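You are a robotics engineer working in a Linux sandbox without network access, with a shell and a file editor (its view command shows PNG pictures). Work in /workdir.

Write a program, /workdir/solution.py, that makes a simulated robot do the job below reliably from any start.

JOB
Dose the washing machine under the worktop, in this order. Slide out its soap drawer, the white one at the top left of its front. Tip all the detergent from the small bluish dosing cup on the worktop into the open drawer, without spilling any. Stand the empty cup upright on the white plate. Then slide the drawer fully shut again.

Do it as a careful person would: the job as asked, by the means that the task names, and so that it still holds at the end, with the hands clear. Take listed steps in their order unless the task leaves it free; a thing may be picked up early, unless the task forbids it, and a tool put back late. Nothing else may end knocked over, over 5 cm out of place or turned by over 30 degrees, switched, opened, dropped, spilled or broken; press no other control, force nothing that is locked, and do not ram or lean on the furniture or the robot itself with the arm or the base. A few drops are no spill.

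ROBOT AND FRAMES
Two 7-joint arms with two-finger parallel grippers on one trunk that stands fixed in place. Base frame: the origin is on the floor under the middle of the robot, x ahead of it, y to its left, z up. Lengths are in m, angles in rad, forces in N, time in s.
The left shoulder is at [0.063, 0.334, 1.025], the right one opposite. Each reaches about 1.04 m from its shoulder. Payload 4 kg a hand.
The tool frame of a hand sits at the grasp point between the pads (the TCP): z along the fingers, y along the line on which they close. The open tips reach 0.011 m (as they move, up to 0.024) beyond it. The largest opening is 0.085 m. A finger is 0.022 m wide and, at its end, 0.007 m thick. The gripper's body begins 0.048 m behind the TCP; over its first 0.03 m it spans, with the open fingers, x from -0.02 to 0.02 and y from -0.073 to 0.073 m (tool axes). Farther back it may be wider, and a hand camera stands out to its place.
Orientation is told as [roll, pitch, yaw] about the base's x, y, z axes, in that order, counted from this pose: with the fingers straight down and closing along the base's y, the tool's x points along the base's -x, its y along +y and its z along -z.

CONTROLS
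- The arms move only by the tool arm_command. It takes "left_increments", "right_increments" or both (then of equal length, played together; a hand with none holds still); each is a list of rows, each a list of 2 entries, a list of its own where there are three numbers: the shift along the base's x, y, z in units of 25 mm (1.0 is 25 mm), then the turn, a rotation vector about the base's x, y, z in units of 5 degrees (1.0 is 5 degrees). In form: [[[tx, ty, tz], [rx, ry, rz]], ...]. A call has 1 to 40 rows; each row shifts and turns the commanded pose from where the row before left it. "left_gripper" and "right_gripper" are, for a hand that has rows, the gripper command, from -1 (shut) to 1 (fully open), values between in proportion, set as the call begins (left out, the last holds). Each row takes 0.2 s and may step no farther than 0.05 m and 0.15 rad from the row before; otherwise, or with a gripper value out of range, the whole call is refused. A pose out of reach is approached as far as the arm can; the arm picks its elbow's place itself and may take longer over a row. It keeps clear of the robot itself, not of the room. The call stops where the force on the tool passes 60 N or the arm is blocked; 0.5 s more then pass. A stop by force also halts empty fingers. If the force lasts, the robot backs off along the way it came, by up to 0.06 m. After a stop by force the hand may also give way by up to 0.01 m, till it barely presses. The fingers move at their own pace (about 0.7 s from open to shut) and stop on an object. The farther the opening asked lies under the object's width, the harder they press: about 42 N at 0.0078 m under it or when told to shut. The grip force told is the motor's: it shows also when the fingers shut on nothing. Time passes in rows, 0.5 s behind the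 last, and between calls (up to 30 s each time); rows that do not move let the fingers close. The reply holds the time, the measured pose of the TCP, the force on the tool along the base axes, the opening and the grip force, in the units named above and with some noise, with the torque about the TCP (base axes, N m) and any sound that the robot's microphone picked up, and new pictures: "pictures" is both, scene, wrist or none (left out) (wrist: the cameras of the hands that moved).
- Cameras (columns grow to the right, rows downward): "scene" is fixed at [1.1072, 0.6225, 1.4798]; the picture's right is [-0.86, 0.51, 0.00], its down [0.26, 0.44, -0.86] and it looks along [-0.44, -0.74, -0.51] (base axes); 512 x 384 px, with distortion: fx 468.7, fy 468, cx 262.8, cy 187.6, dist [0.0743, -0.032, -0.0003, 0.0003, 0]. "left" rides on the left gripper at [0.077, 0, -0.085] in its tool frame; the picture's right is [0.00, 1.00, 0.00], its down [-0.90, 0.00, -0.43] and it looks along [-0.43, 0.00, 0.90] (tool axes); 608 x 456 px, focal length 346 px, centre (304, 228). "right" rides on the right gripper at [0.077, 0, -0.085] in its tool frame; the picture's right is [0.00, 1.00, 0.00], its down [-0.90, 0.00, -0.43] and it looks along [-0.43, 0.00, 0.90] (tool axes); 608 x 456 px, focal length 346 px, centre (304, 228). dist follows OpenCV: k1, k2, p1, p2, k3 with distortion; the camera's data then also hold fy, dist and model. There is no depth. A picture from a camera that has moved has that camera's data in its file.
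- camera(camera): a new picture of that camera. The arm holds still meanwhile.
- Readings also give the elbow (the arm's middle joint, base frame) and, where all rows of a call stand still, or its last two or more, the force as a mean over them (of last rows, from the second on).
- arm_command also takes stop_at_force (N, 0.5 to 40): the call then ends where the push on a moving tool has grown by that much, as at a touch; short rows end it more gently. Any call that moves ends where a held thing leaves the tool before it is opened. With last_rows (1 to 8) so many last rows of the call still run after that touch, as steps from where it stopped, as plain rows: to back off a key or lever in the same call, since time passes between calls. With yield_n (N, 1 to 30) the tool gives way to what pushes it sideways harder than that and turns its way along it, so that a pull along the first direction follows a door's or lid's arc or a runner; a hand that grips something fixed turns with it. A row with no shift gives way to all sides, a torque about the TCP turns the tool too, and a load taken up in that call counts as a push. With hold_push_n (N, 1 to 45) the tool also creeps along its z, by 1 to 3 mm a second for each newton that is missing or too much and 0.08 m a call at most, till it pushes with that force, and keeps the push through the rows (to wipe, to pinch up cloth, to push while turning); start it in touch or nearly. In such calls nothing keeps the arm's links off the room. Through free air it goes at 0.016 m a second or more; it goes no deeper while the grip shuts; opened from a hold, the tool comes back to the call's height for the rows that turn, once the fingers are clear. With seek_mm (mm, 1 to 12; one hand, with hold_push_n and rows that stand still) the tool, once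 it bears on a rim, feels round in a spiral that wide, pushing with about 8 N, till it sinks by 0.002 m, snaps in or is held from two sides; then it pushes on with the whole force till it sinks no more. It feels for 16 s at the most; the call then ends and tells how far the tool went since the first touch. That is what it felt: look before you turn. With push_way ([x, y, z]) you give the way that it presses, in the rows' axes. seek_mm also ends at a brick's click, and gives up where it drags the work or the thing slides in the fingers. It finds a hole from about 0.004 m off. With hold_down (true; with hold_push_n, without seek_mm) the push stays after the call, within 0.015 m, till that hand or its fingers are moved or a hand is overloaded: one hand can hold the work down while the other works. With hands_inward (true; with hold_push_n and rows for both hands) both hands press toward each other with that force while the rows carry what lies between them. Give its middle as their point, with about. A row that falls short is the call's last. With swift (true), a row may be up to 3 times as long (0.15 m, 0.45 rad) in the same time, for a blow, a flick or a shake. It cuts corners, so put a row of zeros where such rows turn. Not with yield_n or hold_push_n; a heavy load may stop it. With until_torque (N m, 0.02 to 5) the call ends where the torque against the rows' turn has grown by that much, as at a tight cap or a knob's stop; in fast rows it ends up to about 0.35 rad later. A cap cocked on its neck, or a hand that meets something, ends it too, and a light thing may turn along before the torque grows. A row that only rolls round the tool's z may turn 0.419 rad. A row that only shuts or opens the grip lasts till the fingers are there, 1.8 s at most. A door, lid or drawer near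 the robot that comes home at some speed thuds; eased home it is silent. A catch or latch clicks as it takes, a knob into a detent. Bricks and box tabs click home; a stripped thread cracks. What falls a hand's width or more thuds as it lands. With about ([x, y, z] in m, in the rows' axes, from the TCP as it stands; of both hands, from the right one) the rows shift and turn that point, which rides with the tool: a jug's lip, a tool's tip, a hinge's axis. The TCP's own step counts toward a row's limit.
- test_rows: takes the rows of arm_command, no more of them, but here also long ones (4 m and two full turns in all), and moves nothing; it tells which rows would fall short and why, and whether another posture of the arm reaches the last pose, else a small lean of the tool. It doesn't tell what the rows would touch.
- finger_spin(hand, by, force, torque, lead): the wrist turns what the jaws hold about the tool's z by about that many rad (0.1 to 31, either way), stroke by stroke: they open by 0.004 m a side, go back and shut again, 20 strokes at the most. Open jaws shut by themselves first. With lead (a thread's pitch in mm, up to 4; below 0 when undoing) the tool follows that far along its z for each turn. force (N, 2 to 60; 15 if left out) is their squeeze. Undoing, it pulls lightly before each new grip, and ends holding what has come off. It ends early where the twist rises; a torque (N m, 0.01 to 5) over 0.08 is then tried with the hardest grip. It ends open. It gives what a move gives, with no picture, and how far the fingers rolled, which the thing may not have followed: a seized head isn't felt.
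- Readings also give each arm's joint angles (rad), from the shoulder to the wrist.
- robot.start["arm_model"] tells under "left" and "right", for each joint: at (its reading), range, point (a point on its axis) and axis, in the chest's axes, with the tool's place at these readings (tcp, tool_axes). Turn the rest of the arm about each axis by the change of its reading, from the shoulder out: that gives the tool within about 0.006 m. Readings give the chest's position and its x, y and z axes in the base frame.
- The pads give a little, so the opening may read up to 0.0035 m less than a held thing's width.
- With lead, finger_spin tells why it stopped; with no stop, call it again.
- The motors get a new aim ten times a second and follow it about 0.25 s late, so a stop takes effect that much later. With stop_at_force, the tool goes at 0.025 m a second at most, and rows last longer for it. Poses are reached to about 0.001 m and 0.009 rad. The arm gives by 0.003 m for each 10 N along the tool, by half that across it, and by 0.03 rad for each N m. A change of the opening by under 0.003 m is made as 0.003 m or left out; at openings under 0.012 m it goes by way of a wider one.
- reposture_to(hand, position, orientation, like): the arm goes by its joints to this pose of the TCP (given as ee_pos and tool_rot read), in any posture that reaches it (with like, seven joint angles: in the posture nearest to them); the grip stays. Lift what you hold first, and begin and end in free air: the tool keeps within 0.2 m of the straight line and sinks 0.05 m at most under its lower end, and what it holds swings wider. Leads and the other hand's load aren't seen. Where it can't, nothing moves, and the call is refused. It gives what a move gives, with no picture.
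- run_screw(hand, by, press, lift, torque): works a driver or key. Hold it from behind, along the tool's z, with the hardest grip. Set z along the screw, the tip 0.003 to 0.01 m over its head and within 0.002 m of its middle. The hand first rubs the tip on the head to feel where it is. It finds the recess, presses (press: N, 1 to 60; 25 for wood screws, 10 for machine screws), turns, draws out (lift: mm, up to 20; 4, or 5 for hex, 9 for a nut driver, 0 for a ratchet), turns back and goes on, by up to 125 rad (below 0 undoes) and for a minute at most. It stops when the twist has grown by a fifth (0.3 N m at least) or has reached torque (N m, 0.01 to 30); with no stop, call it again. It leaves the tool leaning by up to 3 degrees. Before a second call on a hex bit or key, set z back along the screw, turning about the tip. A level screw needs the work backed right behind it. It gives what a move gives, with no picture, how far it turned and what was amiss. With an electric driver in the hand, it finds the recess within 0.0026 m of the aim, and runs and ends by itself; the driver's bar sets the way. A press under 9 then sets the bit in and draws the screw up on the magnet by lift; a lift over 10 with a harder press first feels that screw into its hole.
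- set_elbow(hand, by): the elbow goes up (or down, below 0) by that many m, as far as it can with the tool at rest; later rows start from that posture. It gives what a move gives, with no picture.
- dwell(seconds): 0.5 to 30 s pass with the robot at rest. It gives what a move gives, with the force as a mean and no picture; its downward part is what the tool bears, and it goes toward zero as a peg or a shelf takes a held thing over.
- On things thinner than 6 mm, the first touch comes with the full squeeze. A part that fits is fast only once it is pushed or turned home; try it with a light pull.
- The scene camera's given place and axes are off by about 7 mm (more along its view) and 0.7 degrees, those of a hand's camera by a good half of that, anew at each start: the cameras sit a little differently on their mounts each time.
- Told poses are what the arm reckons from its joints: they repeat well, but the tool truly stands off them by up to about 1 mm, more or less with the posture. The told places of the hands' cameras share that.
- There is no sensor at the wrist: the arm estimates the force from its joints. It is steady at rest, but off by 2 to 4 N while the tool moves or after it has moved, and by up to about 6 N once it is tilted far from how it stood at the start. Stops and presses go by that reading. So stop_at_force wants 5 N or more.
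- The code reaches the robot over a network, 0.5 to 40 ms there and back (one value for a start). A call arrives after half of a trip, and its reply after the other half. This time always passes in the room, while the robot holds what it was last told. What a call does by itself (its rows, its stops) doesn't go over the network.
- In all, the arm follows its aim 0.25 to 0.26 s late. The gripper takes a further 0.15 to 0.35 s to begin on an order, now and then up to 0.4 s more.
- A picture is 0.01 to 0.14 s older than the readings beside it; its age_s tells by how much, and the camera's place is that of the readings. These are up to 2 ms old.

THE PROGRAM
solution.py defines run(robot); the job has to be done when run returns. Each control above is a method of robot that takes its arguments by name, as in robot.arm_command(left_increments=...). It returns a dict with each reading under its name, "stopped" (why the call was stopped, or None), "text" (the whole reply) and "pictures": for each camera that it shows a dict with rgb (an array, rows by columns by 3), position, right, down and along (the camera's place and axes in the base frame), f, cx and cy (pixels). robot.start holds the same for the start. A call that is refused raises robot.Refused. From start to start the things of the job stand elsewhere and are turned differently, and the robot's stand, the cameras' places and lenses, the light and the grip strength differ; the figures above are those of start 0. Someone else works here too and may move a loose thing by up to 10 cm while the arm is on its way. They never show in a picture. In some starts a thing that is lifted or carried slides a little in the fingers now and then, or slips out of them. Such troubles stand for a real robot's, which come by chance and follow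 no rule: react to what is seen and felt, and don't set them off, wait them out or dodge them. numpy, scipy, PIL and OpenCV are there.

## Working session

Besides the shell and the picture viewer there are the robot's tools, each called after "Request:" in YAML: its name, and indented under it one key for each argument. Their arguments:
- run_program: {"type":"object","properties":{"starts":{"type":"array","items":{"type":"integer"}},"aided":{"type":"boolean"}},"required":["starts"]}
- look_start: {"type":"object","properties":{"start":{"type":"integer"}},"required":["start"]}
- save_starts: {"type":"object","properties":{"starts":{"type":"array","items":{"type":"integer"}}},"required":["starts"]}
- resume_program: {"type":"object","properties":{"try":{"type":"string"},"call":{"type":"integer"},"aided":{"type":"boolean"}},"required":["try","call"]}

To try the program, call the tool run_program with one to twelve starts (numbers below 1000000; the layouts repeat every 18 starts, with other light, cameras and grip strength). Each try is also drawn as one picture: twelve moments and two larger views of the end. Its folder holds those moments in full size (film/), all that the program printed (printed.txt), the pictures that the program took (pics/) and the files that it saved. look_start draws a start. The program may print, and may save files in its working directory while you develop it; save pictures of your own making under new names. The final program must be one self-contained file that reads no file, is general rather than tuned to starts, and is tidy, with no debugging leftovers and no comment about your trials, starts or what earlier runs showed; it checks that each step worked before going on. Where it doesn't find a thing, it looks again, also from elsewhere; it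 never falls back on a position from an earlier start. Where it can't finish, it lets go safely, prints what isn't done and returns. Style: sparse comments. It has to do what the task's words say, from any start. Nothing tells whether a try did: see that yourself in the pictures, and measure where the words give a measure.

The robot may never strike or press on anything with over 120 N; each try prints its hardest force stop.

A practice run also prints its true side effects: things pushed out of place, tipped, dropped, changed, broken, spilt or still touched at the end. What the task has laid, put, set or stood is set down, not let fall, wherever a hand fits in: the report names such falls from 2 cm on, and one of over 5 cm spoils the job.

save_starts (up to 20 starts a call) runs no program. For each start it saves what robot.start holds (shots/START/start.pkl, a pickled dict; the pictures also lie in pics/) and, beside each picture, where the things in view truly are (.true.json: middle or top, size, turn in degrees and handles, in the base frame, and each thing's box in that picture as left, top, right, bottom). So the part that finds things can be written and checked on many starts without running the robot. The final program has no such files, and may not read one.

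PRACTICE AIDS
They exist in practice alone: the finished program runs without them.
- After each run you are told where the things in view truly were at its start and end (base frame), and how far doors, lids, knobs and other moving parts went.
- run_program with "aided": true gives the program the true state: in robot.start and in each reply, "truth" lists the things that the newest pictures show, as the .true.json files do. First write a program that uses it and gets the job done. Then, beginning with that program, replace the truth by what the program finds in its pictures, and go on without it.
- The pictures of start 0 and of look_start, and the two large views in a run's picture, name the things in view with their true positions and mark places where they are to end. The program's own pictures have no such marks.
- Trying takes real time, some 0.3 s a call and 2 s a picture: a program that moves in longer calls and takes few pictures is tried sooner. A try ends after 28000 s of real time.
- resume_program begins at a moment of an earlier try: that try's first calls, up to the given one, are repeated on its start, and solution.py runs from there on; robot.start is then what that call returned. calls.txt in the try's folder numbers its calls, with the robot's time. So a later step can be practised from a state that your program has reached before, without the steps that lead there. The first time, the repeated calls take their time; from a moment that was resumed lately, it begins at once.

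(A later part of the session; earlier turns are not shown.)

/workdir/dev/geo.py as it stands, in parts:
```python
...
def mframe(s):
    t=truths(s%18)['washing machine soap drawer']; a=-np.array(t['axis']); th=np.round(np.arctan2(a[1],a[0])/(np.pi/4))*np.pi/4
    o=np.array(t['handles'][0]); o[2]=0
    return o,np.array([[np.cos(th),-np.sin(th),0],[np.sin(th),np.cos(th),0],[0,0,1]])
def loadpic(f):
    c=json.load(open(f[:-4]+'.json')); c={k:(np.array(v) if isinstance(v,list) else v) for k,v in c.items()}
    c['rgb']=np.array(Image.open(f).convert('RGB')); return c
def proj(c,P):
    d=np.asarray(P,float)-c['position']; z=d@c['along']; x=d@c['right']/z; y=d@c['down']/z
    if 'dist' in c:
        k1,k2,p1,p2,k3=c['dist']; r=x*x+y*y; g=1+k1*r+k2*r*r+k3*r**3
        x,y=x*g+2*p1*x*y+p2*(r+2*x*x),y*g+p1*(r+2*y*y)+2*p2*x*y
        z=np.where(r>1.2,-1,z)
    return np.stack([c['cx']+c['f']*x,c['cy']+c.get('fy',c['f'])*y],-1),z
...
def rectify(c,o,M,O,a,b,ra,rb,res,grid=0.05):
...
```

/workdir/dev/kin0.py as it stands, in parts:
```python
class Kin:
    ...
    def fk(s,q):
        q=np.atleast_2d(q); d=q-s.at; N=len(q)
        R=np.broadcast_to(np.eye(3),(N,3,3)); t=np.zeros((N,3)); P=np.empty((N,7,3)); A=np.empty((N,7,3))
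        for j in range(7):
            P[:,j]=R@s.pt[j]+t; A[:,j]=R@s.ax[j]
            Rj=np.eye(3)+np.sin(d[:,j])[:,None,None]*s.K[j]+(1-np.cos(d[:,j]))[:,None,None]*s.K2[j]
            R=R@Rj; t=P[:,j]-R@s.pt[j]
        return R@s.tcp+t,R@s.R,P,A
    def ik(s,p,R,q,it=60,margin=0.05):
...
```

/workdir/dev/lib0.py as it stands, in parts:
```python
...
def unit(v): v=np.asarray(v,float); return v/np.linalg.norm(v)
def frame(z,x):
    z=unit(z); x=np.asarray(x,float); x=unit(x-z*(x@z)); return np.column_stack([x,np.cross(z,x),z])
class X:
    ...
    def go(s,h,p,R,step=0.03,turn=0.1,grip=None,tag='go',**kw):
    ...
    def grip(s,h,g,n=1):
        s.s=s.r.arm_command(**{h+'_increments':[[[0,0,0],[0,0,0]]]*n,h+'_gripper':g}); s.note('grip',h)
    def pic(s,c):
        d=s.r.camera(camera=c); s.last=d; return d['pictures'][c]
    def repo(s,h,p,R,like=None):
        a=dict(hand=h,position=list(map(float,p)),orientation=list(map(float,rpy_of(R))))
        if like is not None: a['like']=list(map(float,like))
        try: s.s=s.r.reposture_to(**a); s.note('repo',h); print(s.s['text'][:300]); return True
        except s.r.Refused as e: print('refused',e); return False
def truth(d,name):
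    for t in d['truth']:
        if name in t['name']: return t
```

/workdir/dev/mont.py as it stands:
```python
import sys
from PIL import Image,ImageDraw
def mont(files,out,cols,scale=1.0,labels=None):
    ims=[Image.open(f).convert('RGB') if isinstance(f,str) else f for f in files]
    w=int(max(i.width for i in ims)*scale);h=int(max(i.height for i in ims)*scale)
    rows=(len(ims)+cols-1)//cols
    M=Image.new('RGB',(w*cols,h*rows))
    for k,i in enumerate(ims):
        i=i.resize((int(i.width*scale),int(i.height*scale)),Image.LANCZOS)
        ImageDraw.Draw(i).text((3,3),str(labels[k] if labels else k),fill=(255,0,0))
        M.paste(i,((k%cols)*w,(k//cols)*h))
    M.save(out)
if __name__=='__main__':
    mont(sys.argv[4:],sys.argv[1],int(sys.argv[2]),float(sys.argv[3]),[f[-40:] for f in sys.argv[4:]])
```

View /workdir/view/a.png

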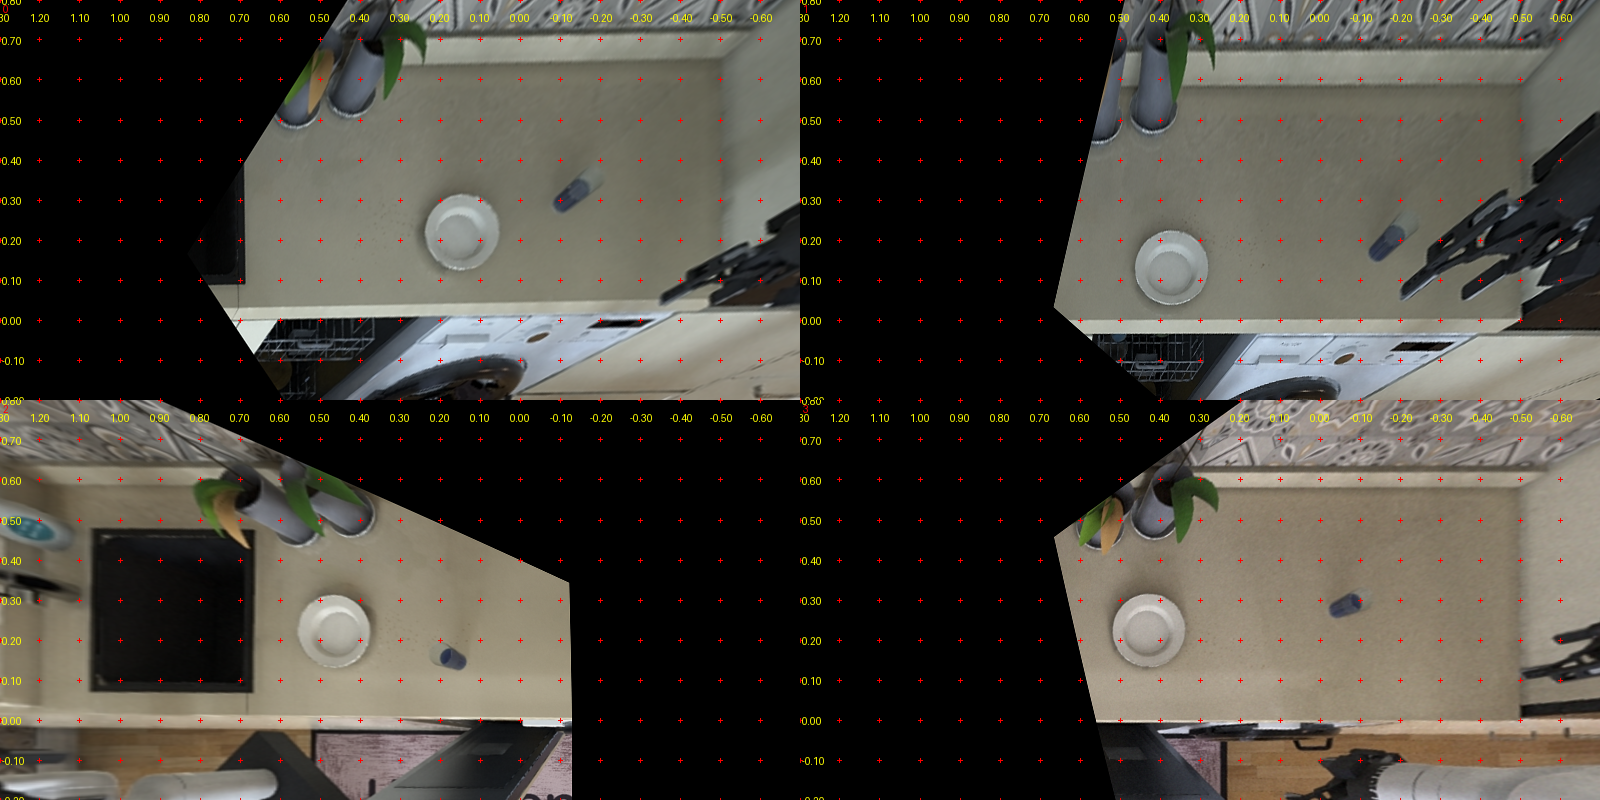

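```bash
cd /workdir; cat >> dev/kin0.py <<'E'
TOOL_S=np.array([[0,.045,-.0,.014],[0,-.045,0,.014],[0,.05,-.03,.02],[0,-.05,-.03,.02],[0,.05,-.06,.026],[0,-.05,-.06,.026],[0,0,-.075,.035],[0,0,-.11,.045],[.08,0,-.09,.03],[.055,0,-.17,.04],[0,0,-.16,.048],[0,0,-.21,.048],[0,0,-.26,.048]])
BOX=np.array([[0,.7,-3,3,0.86,.9],[0.025,.7,-3,3,0,.9],[-.06,.1,-.46,.1,0,.69],[-.3,0.1,.11,.72,0,.78],[-.04,.7,-3,-.49,0,2.4],[.25,.7,-3,3,1.4,2.4],[.42,.7,.25,.75,0,1.5],[.58,.7,-3,3,0,2]])
TRUNK=np.array([[-.1,.16,-.45,.45,0,.76]])
def boxd(P,B):
    d=np.maximum(B[:,0::2]-P[...,None,:],P[...,None,:]-B[:,1::2]); return (np.linalg.norm(np.maximum(d,0),axis=-1)+np.minimum(d.max(-1),0)).min(-1)
def clear(k,q,o,M):
    p,R,P,A=k.fk(q); S=[p[:,None]+TOOL_S[:,:3]@R.transpose(0,2,1)]; r=[TOOL_S[:,3]]
    for a,b,n in[(1,3,5),(3,5,5)]:
        w=np.linspace(0,1,n+1)[1:,None]; S.append(P[:,a,None]*(1-w)+P[:,b,None]*w); r.append(np.full(n,.06))
    S=np.concatenate(S,1); r=np.concatenate(r)
    return np.minimum((boxd((S-o)@M,BOX)-r).min(1),(boxd(S,TRUNK)-r).min(1))
def mfr(start):
    t=truth(start,'soap'); a=-np.array(t['axis']); th=np.round(np.arctan2(a[1],a[0])/(np.pi/4))*np.pi/4
    o=np.array(t['handles'][0]); o[2]=0
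    return o,Rot.from_euler('z',th).as_matrix()
def lookpose(cam,at,roll=0):
    a=unit(np.array(at)-cam); Rc=frame(a,(1e-3,0,1))@Rot.from_euler('z',roll).as_matrix()
    R=Rc@Rot.from_euler('y',np.arctan2(.43,.9)).as_matrix()
    return np.array(cam)-R@np.array([0.077,0,-0.085]),R
def best(k,poses,q0,o,M,need=0.02,n=12):
    rng=np.random.default_rng(0); out=[]
    for i,(p,R) in enumerate(poses):
        Q=np.clip(q0+rng.normal(0,1,(n,7))*np.linspace(0,1,n)[:,None],k.lo,k.hi); Q[1::2,6]=rng.uniform(-3,3,n//2)
        Q,e=k.ik(p,R,Q,margin=0.1)
        for q in Q[e<1e-3]:
            c=clear(k,np.linspace(q0,q,15),o,M)
            if c.min()>need: out.append((np.abs(q-q0)@[2,2,1,1,.5,.5,.2]+0.3*i,i,q,c.min()))
    return min(out,key=lambda t:t[0]) if out else None
def view(x,k,h,cam,at,o,M,rolls=(0,.5,-.5,1,-1,1.57,-1.57,2.2,-2.2,3.14)):
    poses=[lookpose(o+M@cam,o+M@at,r) for r in rolls]
    b=best(k,poses,np.array(x.s[h+'_joint angles']),o,M)
    print('view',cam,None if b is None else (rolls[b[1]],b[2].round(2),round(b[3],3)))
    if b is not None and x.repo(h,*poses[b[1]],like=b[2]): return x.pic(h)
E
sed -i "s/; print(s.s\['text'\]\[:300\])//" dev/lib0.py
cat > dev/e1.py <<'E'
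def run(robot):
    x=X(robot); h='left'; o,M=mfr(robot.start); k=Kin(robot.start,h)
    H=np.array([0,0,.751])
    for cam in [(-0.25,0,0.35),(-0.25,0,0.2),(-0.2,0,0.1),(-0.16,0,0.05),(-0.14,-0.15,0.1),(-0.1,-0.2,0.08),(-0.15,-0.1,0.0),(-0.18,-0.05,-0.05),(-0.2,0,0.1),(-0.12,0.15,0.18)]:
        view(x,k,h,H+cam,H,o,M)
    x.pic('scene'); x.pic('right')
E
cat dev/lib0.py dev/kin0.py dev/e1.py > solution.py
```

```text
(no output)
```

Request:
run_program:
  starts: [11]
  aided: true

```text
start 11: the program ran to its end; ended at 63 s after 20 calls; force stops 0; side effects: none; picture: runs/004_start11/film.png
truly, at the start (base frame, m): washing machine soap drawer middle [0.758, -0.117, 0.77], slid to 0.0 (shut 0.0, open 0.2); detergent dosing cup middle [0.609, -0.242, 0.93], turned 33.0 degrees; white side plate middle [0.913, -0.208, 0.91], turned -4.0 degrees; dishwasher start key middle [0.635, 0.278, 0.75], slid to -0.0 (shut 0.0, open 0.003)
truly, at the end (base frame, m): washing machine soap drawer middle [0.758, -0.117, 0.77], slid to 0.0 (shut 0.0, open 0.2); detergent dosing cup middle [0.609, -0.242, 0.93], turned 33.0 degrees; white side plate middle [0.913, -0.208, 0.91], turned -4.0 degrees; dishwasher start key middle [0.635, 0.278, 0.75], slid to -0.0 (shut 0.0, open 0.003); dishwasher programme key middle [0.685, 0.328, 0.75], slid to -0.0 (shut 0.0, open 0.003); washing machine program dial middle [0.568, -0.178, 0.776], turned to -0.0 degrees (shut 0.0, open 315.0); washing machine power button middle [0.466, -0.292, 0.76], slid to -0.0 (shut 0.0, open 0.002)
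truly, parts that move: washing machine soap drawer slides from 0 (shut) to 200 (open) mm: 0 at the start, 0 to 0 on the way, 0 at the end; dishwasher start key slides from 0 (shut) to 3 (open) mm: -0 at the start, -0 to -0 on the way, -0 at the end; dishwasher programme key slides from 0 (shut) to 3 (open) mm: -0 at the start, -0 to -0 on the way, -0 at the end; washing machine program dial turns from 0 (shut) to 315 (open) degrees: -0 at the start, -0 to -0 on the way, -0 at the end; washing machine power button slides from 0 (shut) to 2 (open) mm: -0 at the start, -0 to -0 on the way, -0 at the end; washing machine door turns from 0 (shut) to 130 (open) degrees: 0 at the start, 0 to 0 on the way, 0 at the end; washing machine start button slides from 0 (shut) to 2 (open) mm: -0 at the start, -0 to -0 on the way, -0 at the end
] T [-0.39, -0.14, -0.32] gap 0.0853 0.1 q [0.031, 0.415, 0.105, 2.108, -1.623, 0.899, 2.723] stop None {}
view [-0.25   0.     0.951] (1, array([-0.01,  0.9 ,  0.12,  1.96, -1.76,  1.2 , -2.68]), np.float64(0.075))
repo t 22.7 [0.5826, 0.1036, 0.8689] [-1.049, 0.707, 0.744] F [4.0, 4.0, 0.9] T [-0.46, -0.19, -0.61] gap 0.0853 0.0 q [-0.045, 0.895, 0.073, 1.963, -1.752, 1.169, -2.663] stop None {}
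view [-0.2    0.     0.851] (0, array([ 0.02,  1.46, -0.21,  1.97, -2.43,  1.63, -2.8 ]), np.float64(0.034))
repo t 25.5 [0.6046, 0.0424, 0.7723] [-0.082, 1.551, 2.27] F [4.9, 3.1, 1.9] T [-0.2, -0.24, -0.84] gap 0.0853 0.0 q [-0.031, 1.477, -0.274, 1.969, -2.393, 1.576, -2.738] stop None {}
view [-0.16   0.     0.801] (0, array([ 0.01,  1.68, -0.34,  1.64, -2.33,  1.59, -2.78]), np.float64(0.033))
repo t 27.3 [0.6411, 0.0057, 0.7375] [3.105, 1.431, -0.824] F [6.3, 4.6, 2.6] T [-0.04, -0.29, -1.18] gap 0.0853 0.0 q [-0.021, 1.686, -0.375, 1.644, -2.3, 1.559, -2.754] stop None {}
view [-0.14  -0.15   0.851] (1, array([ 0.03,  1.81, -1.08,  2.07, -2.95,  1.82, -1.05]), np.float64(0.033))
repo t 33.3 [0.5717, -0.0163, 0.7869] [-1.333, 0.677, 1.38] F [6.2, 1.3, 0.4] T [-0.31, -0.08, -0.56] gap 0.0853 0.0 q [0.024, 1.829, -1.093, 2.073, -2.939, 1.817, -1.025] stop None {}
view [-0.1   -0.2    0.831] None
view [-0.15  -0.1    0.751] (2.2, array([-0.26,  1.77, -1.08,  2.02, -2.9 ,  1.24,  0.31]), np.float64(0.036))
repo t 38.1 [0.6237, -0.0004, 0.7701] [-1.264, -0.556, 0.838] F [4.1, 2.7, -0.8] T [-0.51, -0.21, -0.57] gap 0.0853 0.0 q [-0.248, 1.733, -1.051, 2.016, -2.904, 1.25, 0.255] stop None {}
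view [-0.18  -0.05   0.701] (3.14, array([-0.22,  1.83, -1.02,  2.02, -2.77,  1.39,  1.24]), np.float64(0.039))
repo t 41.7 [0.6098, 0.0034, 0.7609] [-0.028, -1.389, -0.487] F [5.7, 1.9, -0.4] T [-0.37, -0.25, -0.62] gap 0.0853 0.1 q [-0.199, 1.792, -0.974, 2.021, -2.779, 1.415, 1.175] stop None {}
view [-0.2    0.     0.851] (0, array([-0.47,  1.76, -0.81,  1.96, -2.23,  1.06, -2.25]), np.float64(0.034))
repo t 52.5 [0.6049, 0.0423, 0.7723] [-0.047, 1.552, 2.311] F [6.4, 2.1, 1.4] T [-0.21, -0.38, -0.92] gap 0.0853 0.0 q [-0.469, 1.77, -0.815, 1.957, -2.238, 1.051, -2.241] stop None {}
view [-0.12   0.15   0.931] (-0.5, array([-0.46,  2.06, -2.21,  1.22,  1.28,  1.2 ,  0.64]), np.float64(0.025))
repo t 63.1 [0.6861, 0.0927, 0.8351] [0.812, 1.058, 2.559] F [1.4, 3.5, 0.5] T [-0.42, -0.45, -0.36] gap 0.0853 0.2 q [-0.55, 1.908, -1.861, 1.208, 0.941, 0.993, 0.766] stop None {}
```

```bash
cd /workdir; ls runs/004_start11/pics/*.png; python3 dev/mont.py view/a.png 3 0.85 $(ls runs/004_start11/pics/*left.png | tail -9)
```

```text
runs/004_start11/pics/000_left.png
runs/004_start11/pics/000_right.png
runs/004_start11/pics/000_scene.png
runs/004_start11/pics/003_left.png
runs/004_start11/pics/006_left.png
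runs/004_start11/pics/008_left.png
runs/004_start11/pics/010_left.png
runs/004_start11/pics/013_left.png
runs/004_start11/pics/015_left.png
runs/004_start11/pics/018_left.png
runs/004_start11/pics/021_left.png
runs/004_start11/pics/024_left.png
runs/004_start11/pics/025_scene.png
runs/004_start11/pics/026_right.png
```

View /workdir/view/a.png

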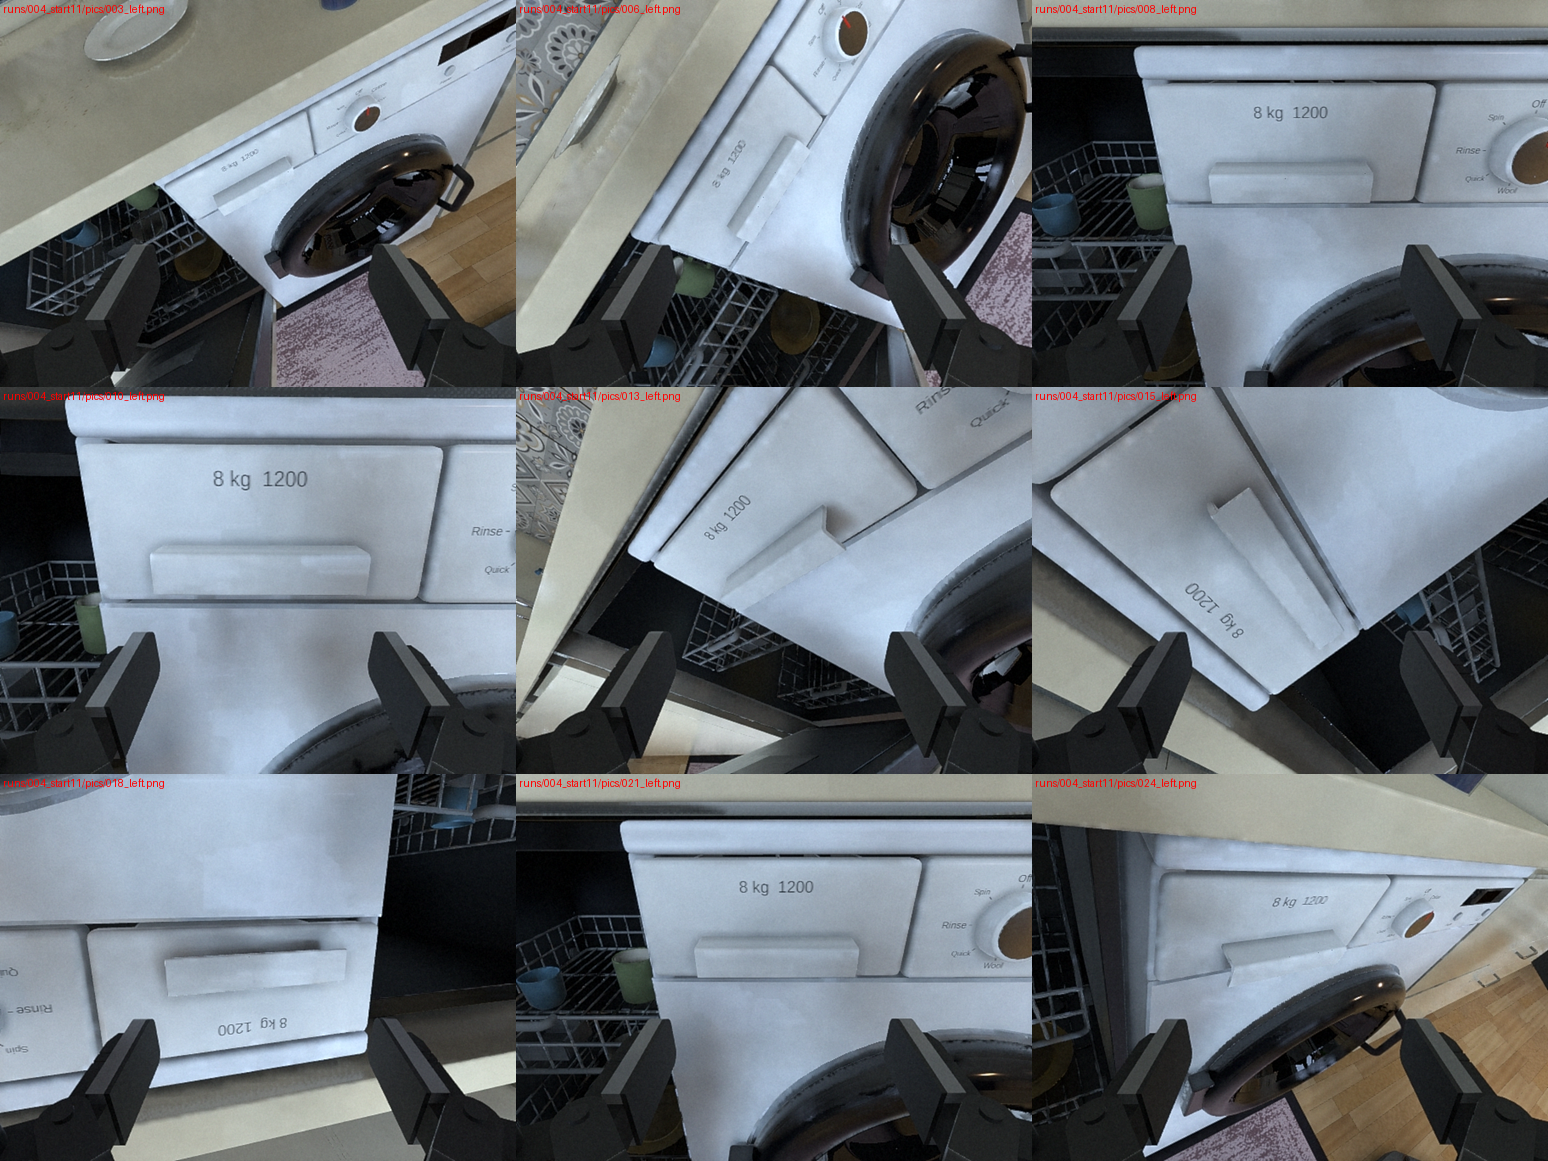

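```bash
cd /workdir; cat > dev/zoom.py <<'E'
from PIL import Image,ImageDraw,ImageOps
def zoom(f,box,s,step=20,stretch=True):
    im=Image.open(f).convert('RGB').crop(box); 
    if stretch: im=ImageOps.autocontrast(im,cutoff=0.5,preserve_tone=True)
    im=im.resize((im.width*s,im.height*s),Image.BICUBIC); D=ImageDraw.Draw(im)
    for x in range(-(-box[0]//step)*step,box[2],step):
        D.text(((x-box[0])*s-8,14),str(x),fill=(255,0,0))
        for y in range(-(-box[1]//step)*step,box[3],step):
            X,Y=(x-box[0])*s,(y-box[1])*s; D.line([X-2,Y,X+2,Y],fill=(255,0,0)); D.line([X,Y-2,X,Y+2],fill=(255,0,0))
    for y in range(-(-box[1]//step)*step,box[3],step): D.text((0,(y-box[1])*s-5),str(y),fill=(255,0,0))
    return im
E
cat > dev/t.py <<'E'
import sys; sys.path.insert(0,'dev')
from zoom import zoom; from mont import mont
d='runs/004_start11/pics/'
mont([zoom(d+'013_left.png',(230,120,410,280),4),zoom(d+'015_left.png',(190,100,370,320),3),zoom(d+'024_left.png',(200,150,380,270),4),zoom(d+'010_left.png',(150,150,460,270),2)],'view/a.png',2)
E
python3 dev/t.py
```

```text
(no output)
```

View /workdir/view/a.png

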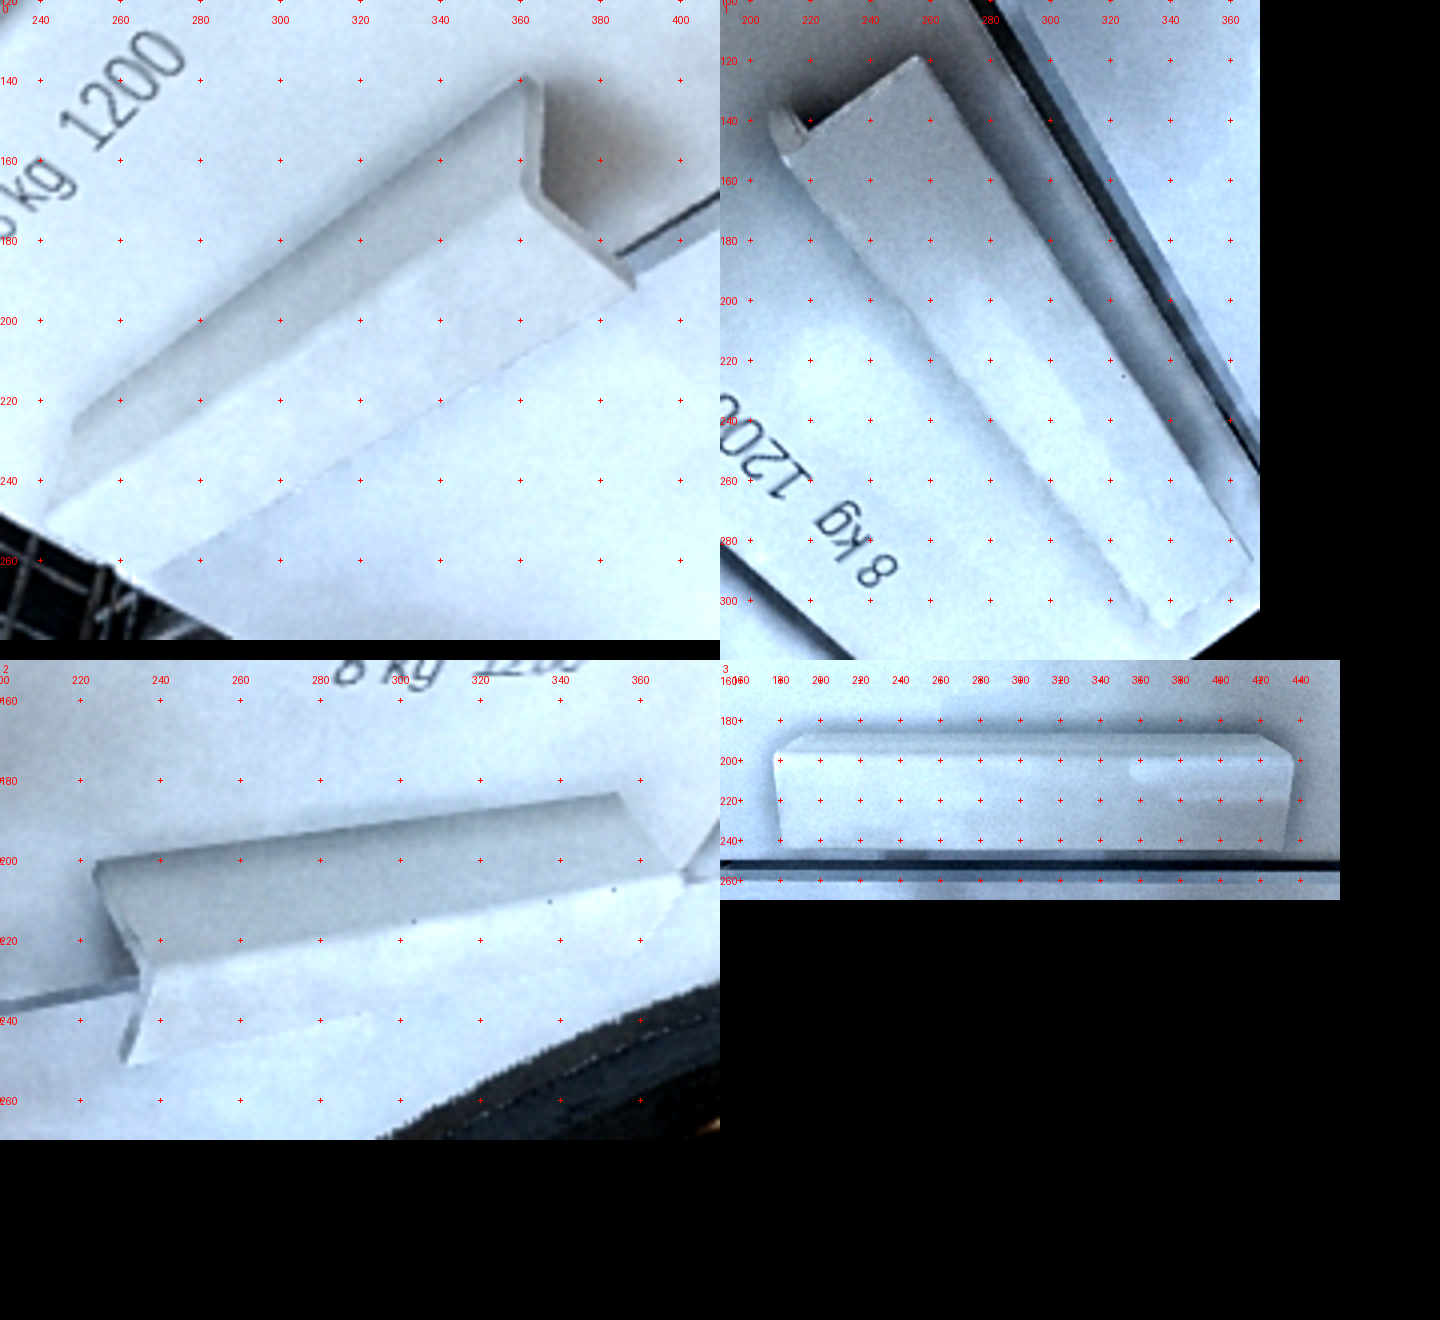

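```bash
cd /workdir; cat > dev/t.py <<'E'
import sys; sys.path.insert(0,'dev')
from geo import *; from mont import mont
from scipy.optimize import least_squares
from scipy.spatial.transform import Rotation as Rot
np.set_printoptions(precision=4,suppress=True)
d='runs/004_start11/pics/'; o,M=mframe(11)
C={n:loadpic(d+n+'_left.png') for n in ['003','006','008','010','013','015','018','021','024']}
obs={'013':dict(tbr=(361,138.5),tfr=(360.5,169),bfr=(388,193),tbl=(248,225),tfl=(241,250)),
'015':dict(bfr=(256.5,118.5),tfr=(212,154),bfl=(368,287),tfl=(337,308)),
'024':dict(tbl=(225,200),tfl=(238.5,227),bfl=(233,251),tbr=(354.5,183),tfr=(370,203)),
'010':dict(tbl=(192,186.5),tbr=(420,187),tfl=(177,197),tfr=(436.5,198),bfl=(181,244),bfr=(431,245))}
def fix(c,x):
    A=np.column_stack([c['right'],c['down'],c['along']]); c=dict(c); c['position']=c['position']+A@x[:3]; A=A@Rot.from_rotvec(x[3:6]).as_matrix(); c['right'],c['down'],c['along']=A.T; return c
def pts(x):
    uf,ub,vl,vr,zt,zb=x
    return dict(tbr=(ub,vr,zt),tfr=(uf,vr,zt),bfr=(uf,vr,zb),tbl=(ub,vl,zt),tfl=(uf,vl,zt),bfl=(uf,vl,zb))
def res(x):
    P=pts(x[6:]); r=[]
    for n,ob in obs.items():
        for k,px in ob.items(): r+=list(proj(fix(C[n],x),o+M@P[k])[0]-px)
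    return np.r_[r,x[:3]/.004,x[3:6]/.007]
r=least_squares(res,np.r_[np.zeros(6),0,.02,.05,-.05,.76,.74]); print(r.x,r.fun.round(1))
ims=[rectify(fix(C[n],r.x),o,M,(r.x[7],0,0),(0,1,0),(0,0,1),(0.14,-0.24),(0.88,0.66),0.0005,0.02) for n in ['008','010','013','018']]
mont(ims,'view/a.png',2)
E
python3 dev/t.py
```

```text
[-0.0025 -0.0007  0.0037 -0.0123  0.0015 -0.0001 -0.0024  0.0217  0.059
 -0.059   0.7651  0.7422] [ 0.5  0.3 -1.1 -0.8  0.4 -1.3  0.7 -1.1 -0.1 -0.9  0.6  1.3 -0.4 -1.1
 -0.1 -0.8 -0.1  0.7 -0.5  1.3  0.8  2.4 -1.6  0.1  0.1  0.5  0.8  1.2
  0.4 -0.5 -0.4  0.1 -0.6 -0.5  0.2 -0.3  0.7  0.  -0.4 -0.1 -0.6 -0.2
  0.9 -1.8  0.2 -0. ]
```

View /workdir/view/a.png

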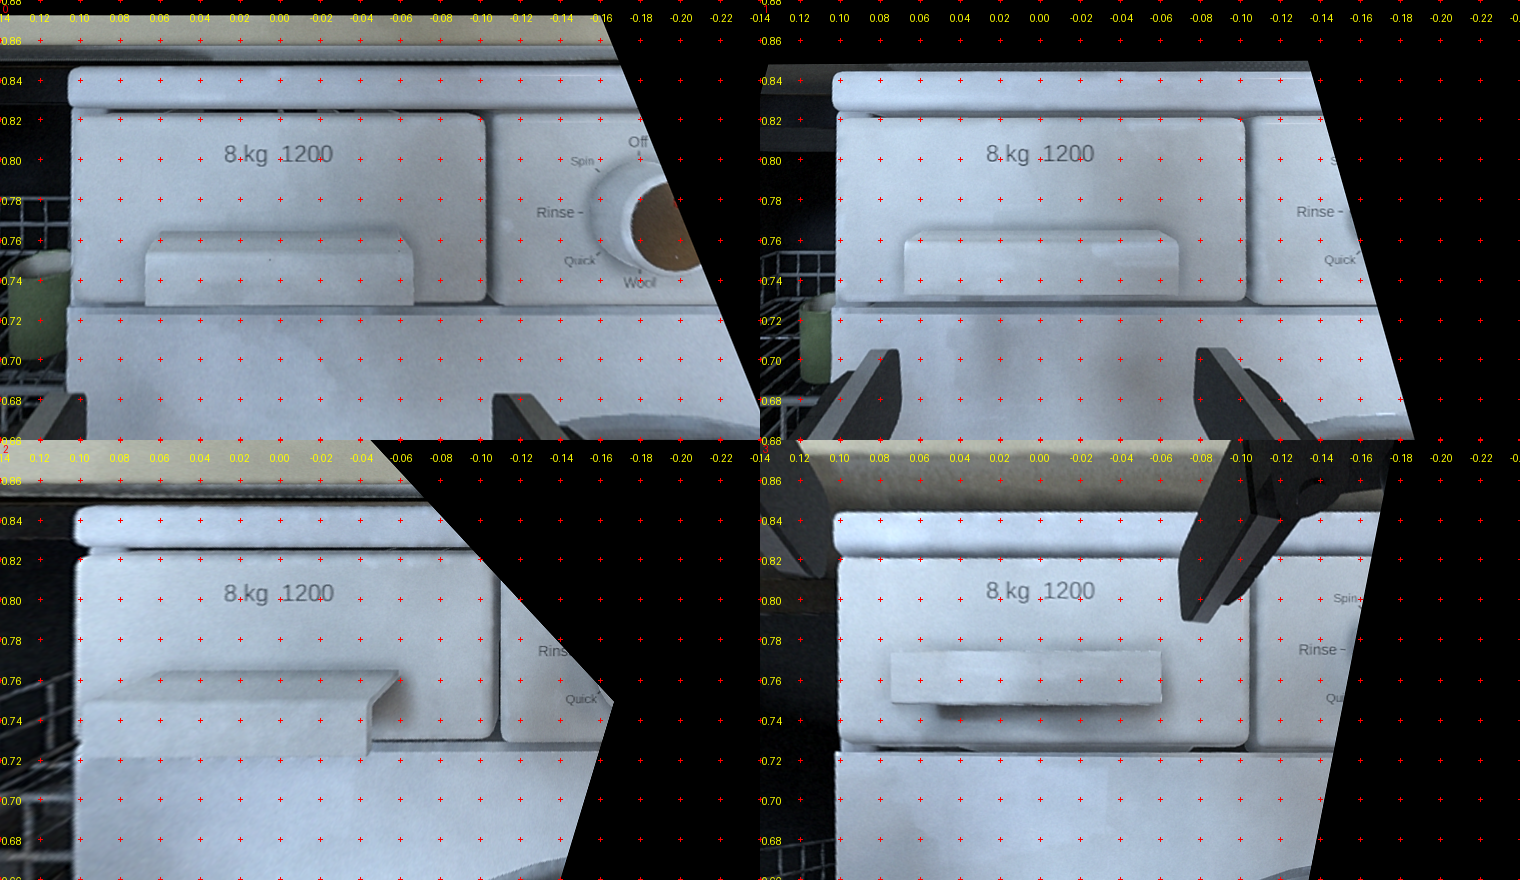

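```bash
cd /workdir; cat > dev/e1.py <<'E'
def run(robot):
    x=X(robot); h='left'; o,M=mfr(robot.start); k=Kin(robot.start,h)
    H=np.array([0,0,.751]); W=lambda *p:o+M@np.array(p)
    C=(np.array(truth(robot.start,'cup')['centre'])-o)@M
    Pl=(np.array(truth(robot.start,'plate')['centre'])-o)@M
    for cam,at in [(C+(-.16,.05,.16),C),(C+(-.19,.0,.07),C),(C+(-.03,.0,.22),C),(Pl+(-.1,0,.25),Pl),(Pl+(-.25,0,.12),Pl)]:
        view(x,k,h,cam,at,o,M)
    view(x,k,h,H+(-.25,0,.3),H,o,M)
    poses=[(W(-.07,0,.7535),M@frame((1,0,0),(0,s,0))) for s in (1,-1)]
    b=best(k,poses,np.array(x.s[h+'_joint angles']),o,M,need=0.005); print(b)
    p,R=poses[b[1]]; x.repo(h,p,R,like=b[2]); x.grip(h,0.2); x.pic(h); x.pic('scene')
    x.go(h,W(-.004,0,.7535),R,step=0.01); x.pic(h)
    x.grip(h,-1); x.pic(h)
    for u in [.005,.01,.02,.05,.1,.15,.18]:
        x.go(h,W(-.004-u,0,.7535),R,step=0.008,pictures='scene'); print(truth(x.s,'soap'))
    x.grip(h,0.2)
    x.go(h,W(-.23,0,.7535),R); x.go(h,W(-.23,0,.9),R)
    D=np.array([-.07,0,.77])
    for cam in [(-.12,0,.28),(-.03,0,.28),(-.14,-.14,.24),(-.2,0.08,.22),(-.05,.14,.25)]:
        view(x,k,h,D+cam,D,o,M)
    x.pic('scene'); x.pic('right')
E
cat dev/lib0.py dev/kin0.py dev/e1.py > solution.py
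cat > dev/t.py <<'E'
import sys; sys.path.insert(0,'dev')
from geo import *; from mont import mont
ims=[]
for s in [4,5,6,16]:
    c=loadpic(f'shots/{s}/pics/000_scene.png')
    ims.append(rectify(c,np.zeros(3),np.eye(3),(0,0,.74),(0,1,0),(1,0,0),(.6,-0.6),(0.35,-0.35),0.002,0.1))
mont(ims,'view/b.png',2)
E
python3 dev/t.py
```

```text
(no output)
```

Request:
run_program:
  starts: [11]
  aided: true

```text
start 11: the program ran to its end; ended at 75 s after 40 calls; force stops 0; side effects: none; picture: runs/005_start11/film.png
truly, at the start (base frame, m): washing machine soap drawer middle [0.758, -0.117, 0.77], slid to 0.0 (shut 0.0, open 0.2); detergent dosing cup middle [0.609, -0.242, 0.93], turned 33.0 degrees; white side plate middle [0.913, -0.208, 0.91], turned -4.0 degrees; dishwasher start key middle [0.635, 0.278, 0.75], slid to -0.0 (shut 0.0, open 0.003)
truly, at the end (base frame, m): washing machine soap drawer middle [0.63, 0.011, 0.77], slid to 0.1807 (shut 0.0, open 0.2); detergent dosing cup middle [0.609, -0.242, 0.93], turned 33.0 degrees; washing machine soap drawer inside top [0.678, 0.026, 0.741], turned -135.0 degrees; white side plate middle [0.913, -0.208, 0.91], turned -4.0 degrees; dishwasher start key middle [0.635, 0.278, 0.75], slid to -0.0 (shut 0.0, open 0.003); dishwasher programme key middle [0.685, 0.328, 0.75], slid to -0.0 (shut 0.0, open 0.003); washing machine program dial middle [0.568, -0.178, 0.776], turned to -0.0 degrees (shut 0.0, open 315.0)
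truly, parts that move: washing machine soap drawer slides from 0 (shut) to 200 (open) mm: 0 at the start, 0 to 180.7 on the way, 180.7 at the end; dishwasher start key slides from 0 (shut) to 3 (open) mm: -0 at the start, -0 to -0 on the way, -0 at the end; washing machine program dial turns from 0 (shut) to 315 (open) degrees: -0 at the start, -0 to -0 on the way, -0 at the end; washing machine power button slides from 0 (shut) to 2 (open) mm: -0 at the start, -0 to -0 on the way, -0 at the end; washing machine start button slides from 0 (shut) to 2 (open) mm: -0 at the start, -0 to -0 on the way, -0 at the end; dishwasher programme key slides from 0 (shut) to 3 (open) mm: -0 at the start, -0 to -0 on the way, -0 at the end; washing machine door turns from 0 (shut) to 130 (open) degrees: 0 at the start, 0 to 0 on the way, 0 at the end
: [0.652, -0.011, 0.77], 'handles': [[0.58, 0.067, 0.751]], 'moves': 'slides', 'axis': [-0.71, 0.71, 0.0], 'now': 0.1507, 'shut_open': [0.0, 0.2]}
go t 46.4 [0.5569, 0.0893, 0.755] [-1.574, 0.0, 0.784] F [3.2, -3.0, 20.2] T [-0.36, -1.1, -1.25] gap 0.0236 23.3 q [0.044, 1.55, -0.028, 2.058, 0.792, -1.894, 1.916] stop None {}
{'name': 'washing machine soap drawer', 'centre': [0.631, 0.01, 0.77], 'handles': [[0.56, 0.088, 0.751]], 'moves': 'slides', 'axis': [-0.71, 0.71, 0.0], 'now': 0.1802, 'shut_open': [0.0, 0.2]}
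grip t 48.4 [0.5565, 0.0897, 0.7547] [-1.579, -0.002, 0.784] F [5.8, 1.8, 0.4] T [-0.26, -0.48, -0.79] gap 0.0512 0.1 q [0.044, 1.555, -0.028, 2.056, 0.796, -1.901, 1.922] stop None {}
go t 49.3 [0.5235, 0.1267, 0.7421] [-1.529, 0.01, 0.8] F [6.0, 3.0, 1.6] T [-0.2, -0.19, -0.91] gap 0.0512 0.1 q [-0.106, 1.599, -0.045, 2.147, 0.934, -1.873, 2.065] stop None {}
go t 51.0 [0.5244, 0.1233, 0.9003] [-1.569, 0.007, 0.782] F [6.4, 1.9, 1.5] T [-0.19, -0.29, -0.87] gap 0.0512 0.0 q [-0.232, 1.218, -0.209, 2.419, 0.932, -1.703, 2.07] stop None {}
view [-0.19  0.    1.05] (0, array([-0.33,  0.58, -0.78,  2.12,  0.19, -0.17,  0.38]), np.float64(0.102))
repo t 56.9 [0.5612, 0.0848, 0.936] [0.003, 0.853, 2.358] F [3.0, 2.9, -0.3] T [-0.63, 0.05, -0.34] gap 0.0512 0.0 q [-0.34, 0.585, -0.791, 2.122, 0.168, -0.175, 0.41] stop None {}
view [-0.1   0.    1.05] (0, array([ 0.05,  0.58, -0.5 ,  1.69,  0.18,  0.42,  0.23]), np.float64(0.112))
repo t 59.6 [0.6011, 0.0454, 0.9372] [0.0, 0.558, 2.36] F [1.0, 3.2, 0.1] T [-0.74, -0.05, -0.17] gap 0.0512 0.0 q [0.038, 0.578, -0.511, 1.695, 0.19, 0.405, 0.22] stop None {}
view [-0.21 -0.14  1.01] (2.2, array([ 0.04,  0.47, -0.63,  1.9 ,  0.5 ,  0.35,  1.37]), np.float64(0.113))
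repo t 63.8 [0.5244, 0.0357, 0.9377] [-0.541, -0.003, 0.82] F [2.1, 2.9, -0.1] T [-0.66, 0.17, -0.29] gap 0.0512 0.1 q [0.019, 0.48, -0.653, 1.895, 0.534, 0.353, 1.33] stop None {}
view [-0.27  0.08  0.99] (0, array([-0.15,  0.87,  0.12,  1.99,  1.48, -1.27, -0.32]), np.float64(0.095))
repo t 69.6 [0.5738, 0.1585, 0.8884] [0.002, 1.22, 1.979] F [5.4, 2.8, -0.2] T [-0.4, -0.19, -0.86] gap 0.0512 0.1 q [-0.182, 0.867, 0.08, 1.988, 1.492, -1.244, -0.311] stop None {}
view [-0.12  0.14  1.02] (-1, array([ 0.03,  0.88,  0.14,  1.28,  2.1 , -1.25, -1.68]), np.float64(0.094))
repo t 74.5 [0.6586, 0.119, 0.9167] [0.578, 0.672, 2.442] F [-0.2, 2.8, 0.1] T [-0.4, -0.43, -0.06] gap 0.0512 0.0 q [0.044, 0.876, 0.161, 1.288, 2.08, -1.255, -1.67] stop None {}
```

View /workdir/view/b.png

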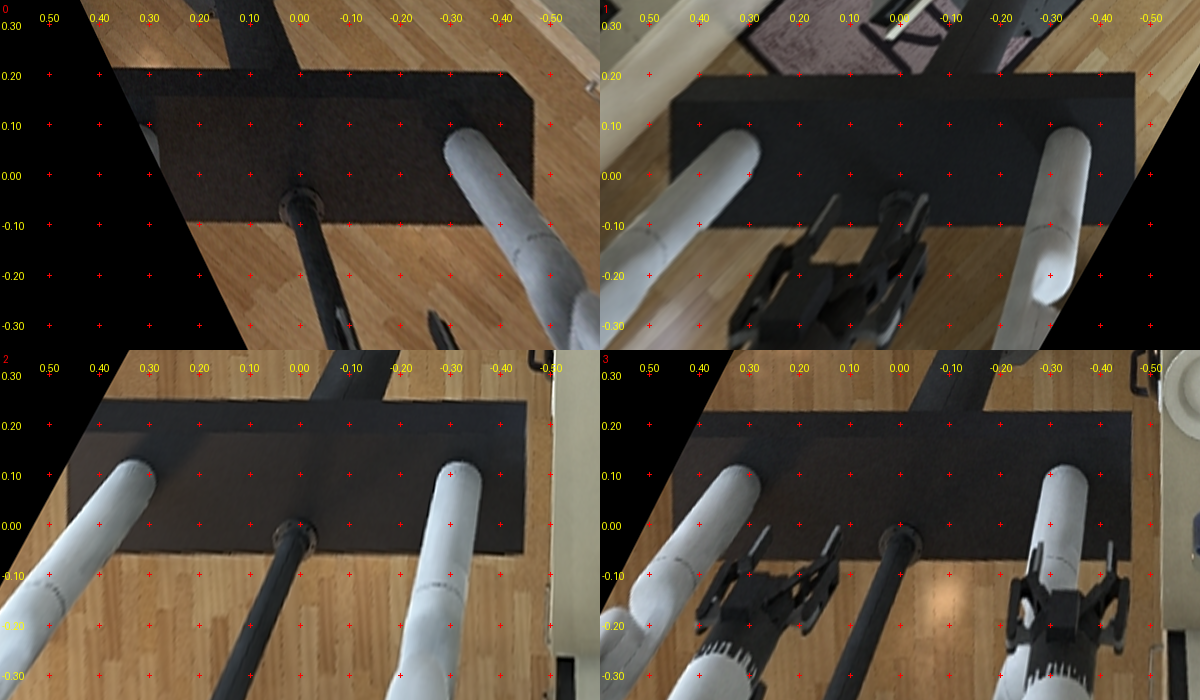

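```bash
cd /workdir; grep -E '^(go|grip)' runs/005_start11/printed.txt | cut -c1-150; ls runs/005_start11/pics/*left.png | xargs -n1 basename | tr '\n' ' '; python3 dev/mont.py view/a.png 3 0.85 $(ls runs/005_start11/pics/*left.png | tail -6) $(ls runs/005_start11/pics/*left.png | sed -n '2p;3p;4p'); cat runs/005_start11/pics/*true* 2>/dev/null | head -c 300
```

```text
grip t 33.9 [0.6375, 0.0097, 0.7532] [-1.569, 0.0, 0.784] F [4.7, 3.2, 3.7] T [-0.09, 0.0, -0.85] gap 0.0512 0.1 q [0.305, 1.475, 0.044, 1.813, 0.49, 
go t 35.8 [0.6841, -0.0377, 0.7534] [-1.569, 0.0, 0.782] F [4.3, 5.1, 0.4] T [-0.31, -0.37, -0.87] gap 0.0512 0.0 q [0.354, 1.468, 0.009, 1.63, 0.435,
grip t 37.5 [0.6845, -0.0377, 0.7549] [-1.576, -0.002, 0.782] F [3.9, 2.3, 2.9] T [-0.53, -0.53, -0.89] gap 0.0236 23.8 q [0.353, 1.47, 0.009, 1.628, 
go t 38.2 [0.6816, -0.0351, 0.7549] [-1.579, -0.002, 0.786] F [6.1, 1.5, 4.7] T [-0.43, -0.58, -1.09] gap 0.0236 23.3 q [0.351, 1.471, 0.009, 1.637, 0
go t 39.0 [0.6766, -0.0302, 0.7549] [-1.581, -0.002, 0.786] F [4.8, -0.3, 7.9] T [-0.13, -0.5, -0.91] gap 0.0236 23.6 q [0.347, 1.471, 0.012, 1.658, 0
go t 39.9 [0.67, -0.0235, 0.7549] [-1.579, -0.002, 0.786] F [5.2, -0.9, 8.3] T [-0.59, -0.95, -0.93] gap 0.0236 23.8 q [0.34, 1.471, 0.017, 1.686, 0.4
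go t 41.2 [0.6493, -0.0026, 0.7552] [-1.573, -0.002, 0.784] F [4.5, -1.9, 11.5] T [-0.58, -0.97, -0.8] gap 0.0236 23.9 q [0.321, 1.47, 0.035, 1.772, 0
go t 43.1 [0.6136, 0.0329, 0.7554] [-1.573, 0.0, 0.782] F [3.7, -1.8, 13.6] T [-0.61, -0.94, -1.06] gap 0.0236 23.9 q [0.274, 1.487, 0.059, 1.895, 0.5
go t 45.1 [0.5778, 0.0686, 0.7548] [-1.571, -0.002, 0.782] F [3.4, -2.9, 18.2] T [-0.53, -0.82, -1.05] gap 0.0236 23.8 q [0.166, 1.52, 0.033, 2.005, 0
go t 46.4 [0.5569, 0.0893, 0.755] [-1.574, 0.0, 0.784] F [3.2, -3.0, 20.2] T [-0.36, -1.1, -1.25] gap 0.0236 23.3 q [0.044, 1.55, -0.028, 2.058, 0.792
grip t 48.4 [0.5565, 0.0897, 0.7547] [-1.579, -0.002, 0.784] F [5.8, 1.8, 0.4] T [-0.26, -0.48, -0.79] gap 0.0512 0.1 q [0.044, 1.555, -0.028, 2.056, 
go t 49.3 [0.5235, 0.1267, 0.7421] [-1.529, 0.01, 0.8] F [6.0, 3.0, 1.6] T [-0.2, -0.19, -0.91] gap 0.0512 0.1 q [-0.106, 1.599, -0.045, 2.147, 0.934,
go t 51.0 [0.5244, 0.1233, 0.9003] [-1.569, 0.007, 0.782] F [6.4, 1.9, 1.5] T [-0.19, -0.29, -0.87] gap 0.0512 0.0 q [-0.232, 1.218, -0.209, 2.419, 0.
000_left.png 002_left.png 005_left.png 008_left.png 011_left.png 013_left.png 017_left.png 020_left.png 022_left.png 035_left.png 037_left.png 040_left.png 043_left.png 045_left.png 
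```

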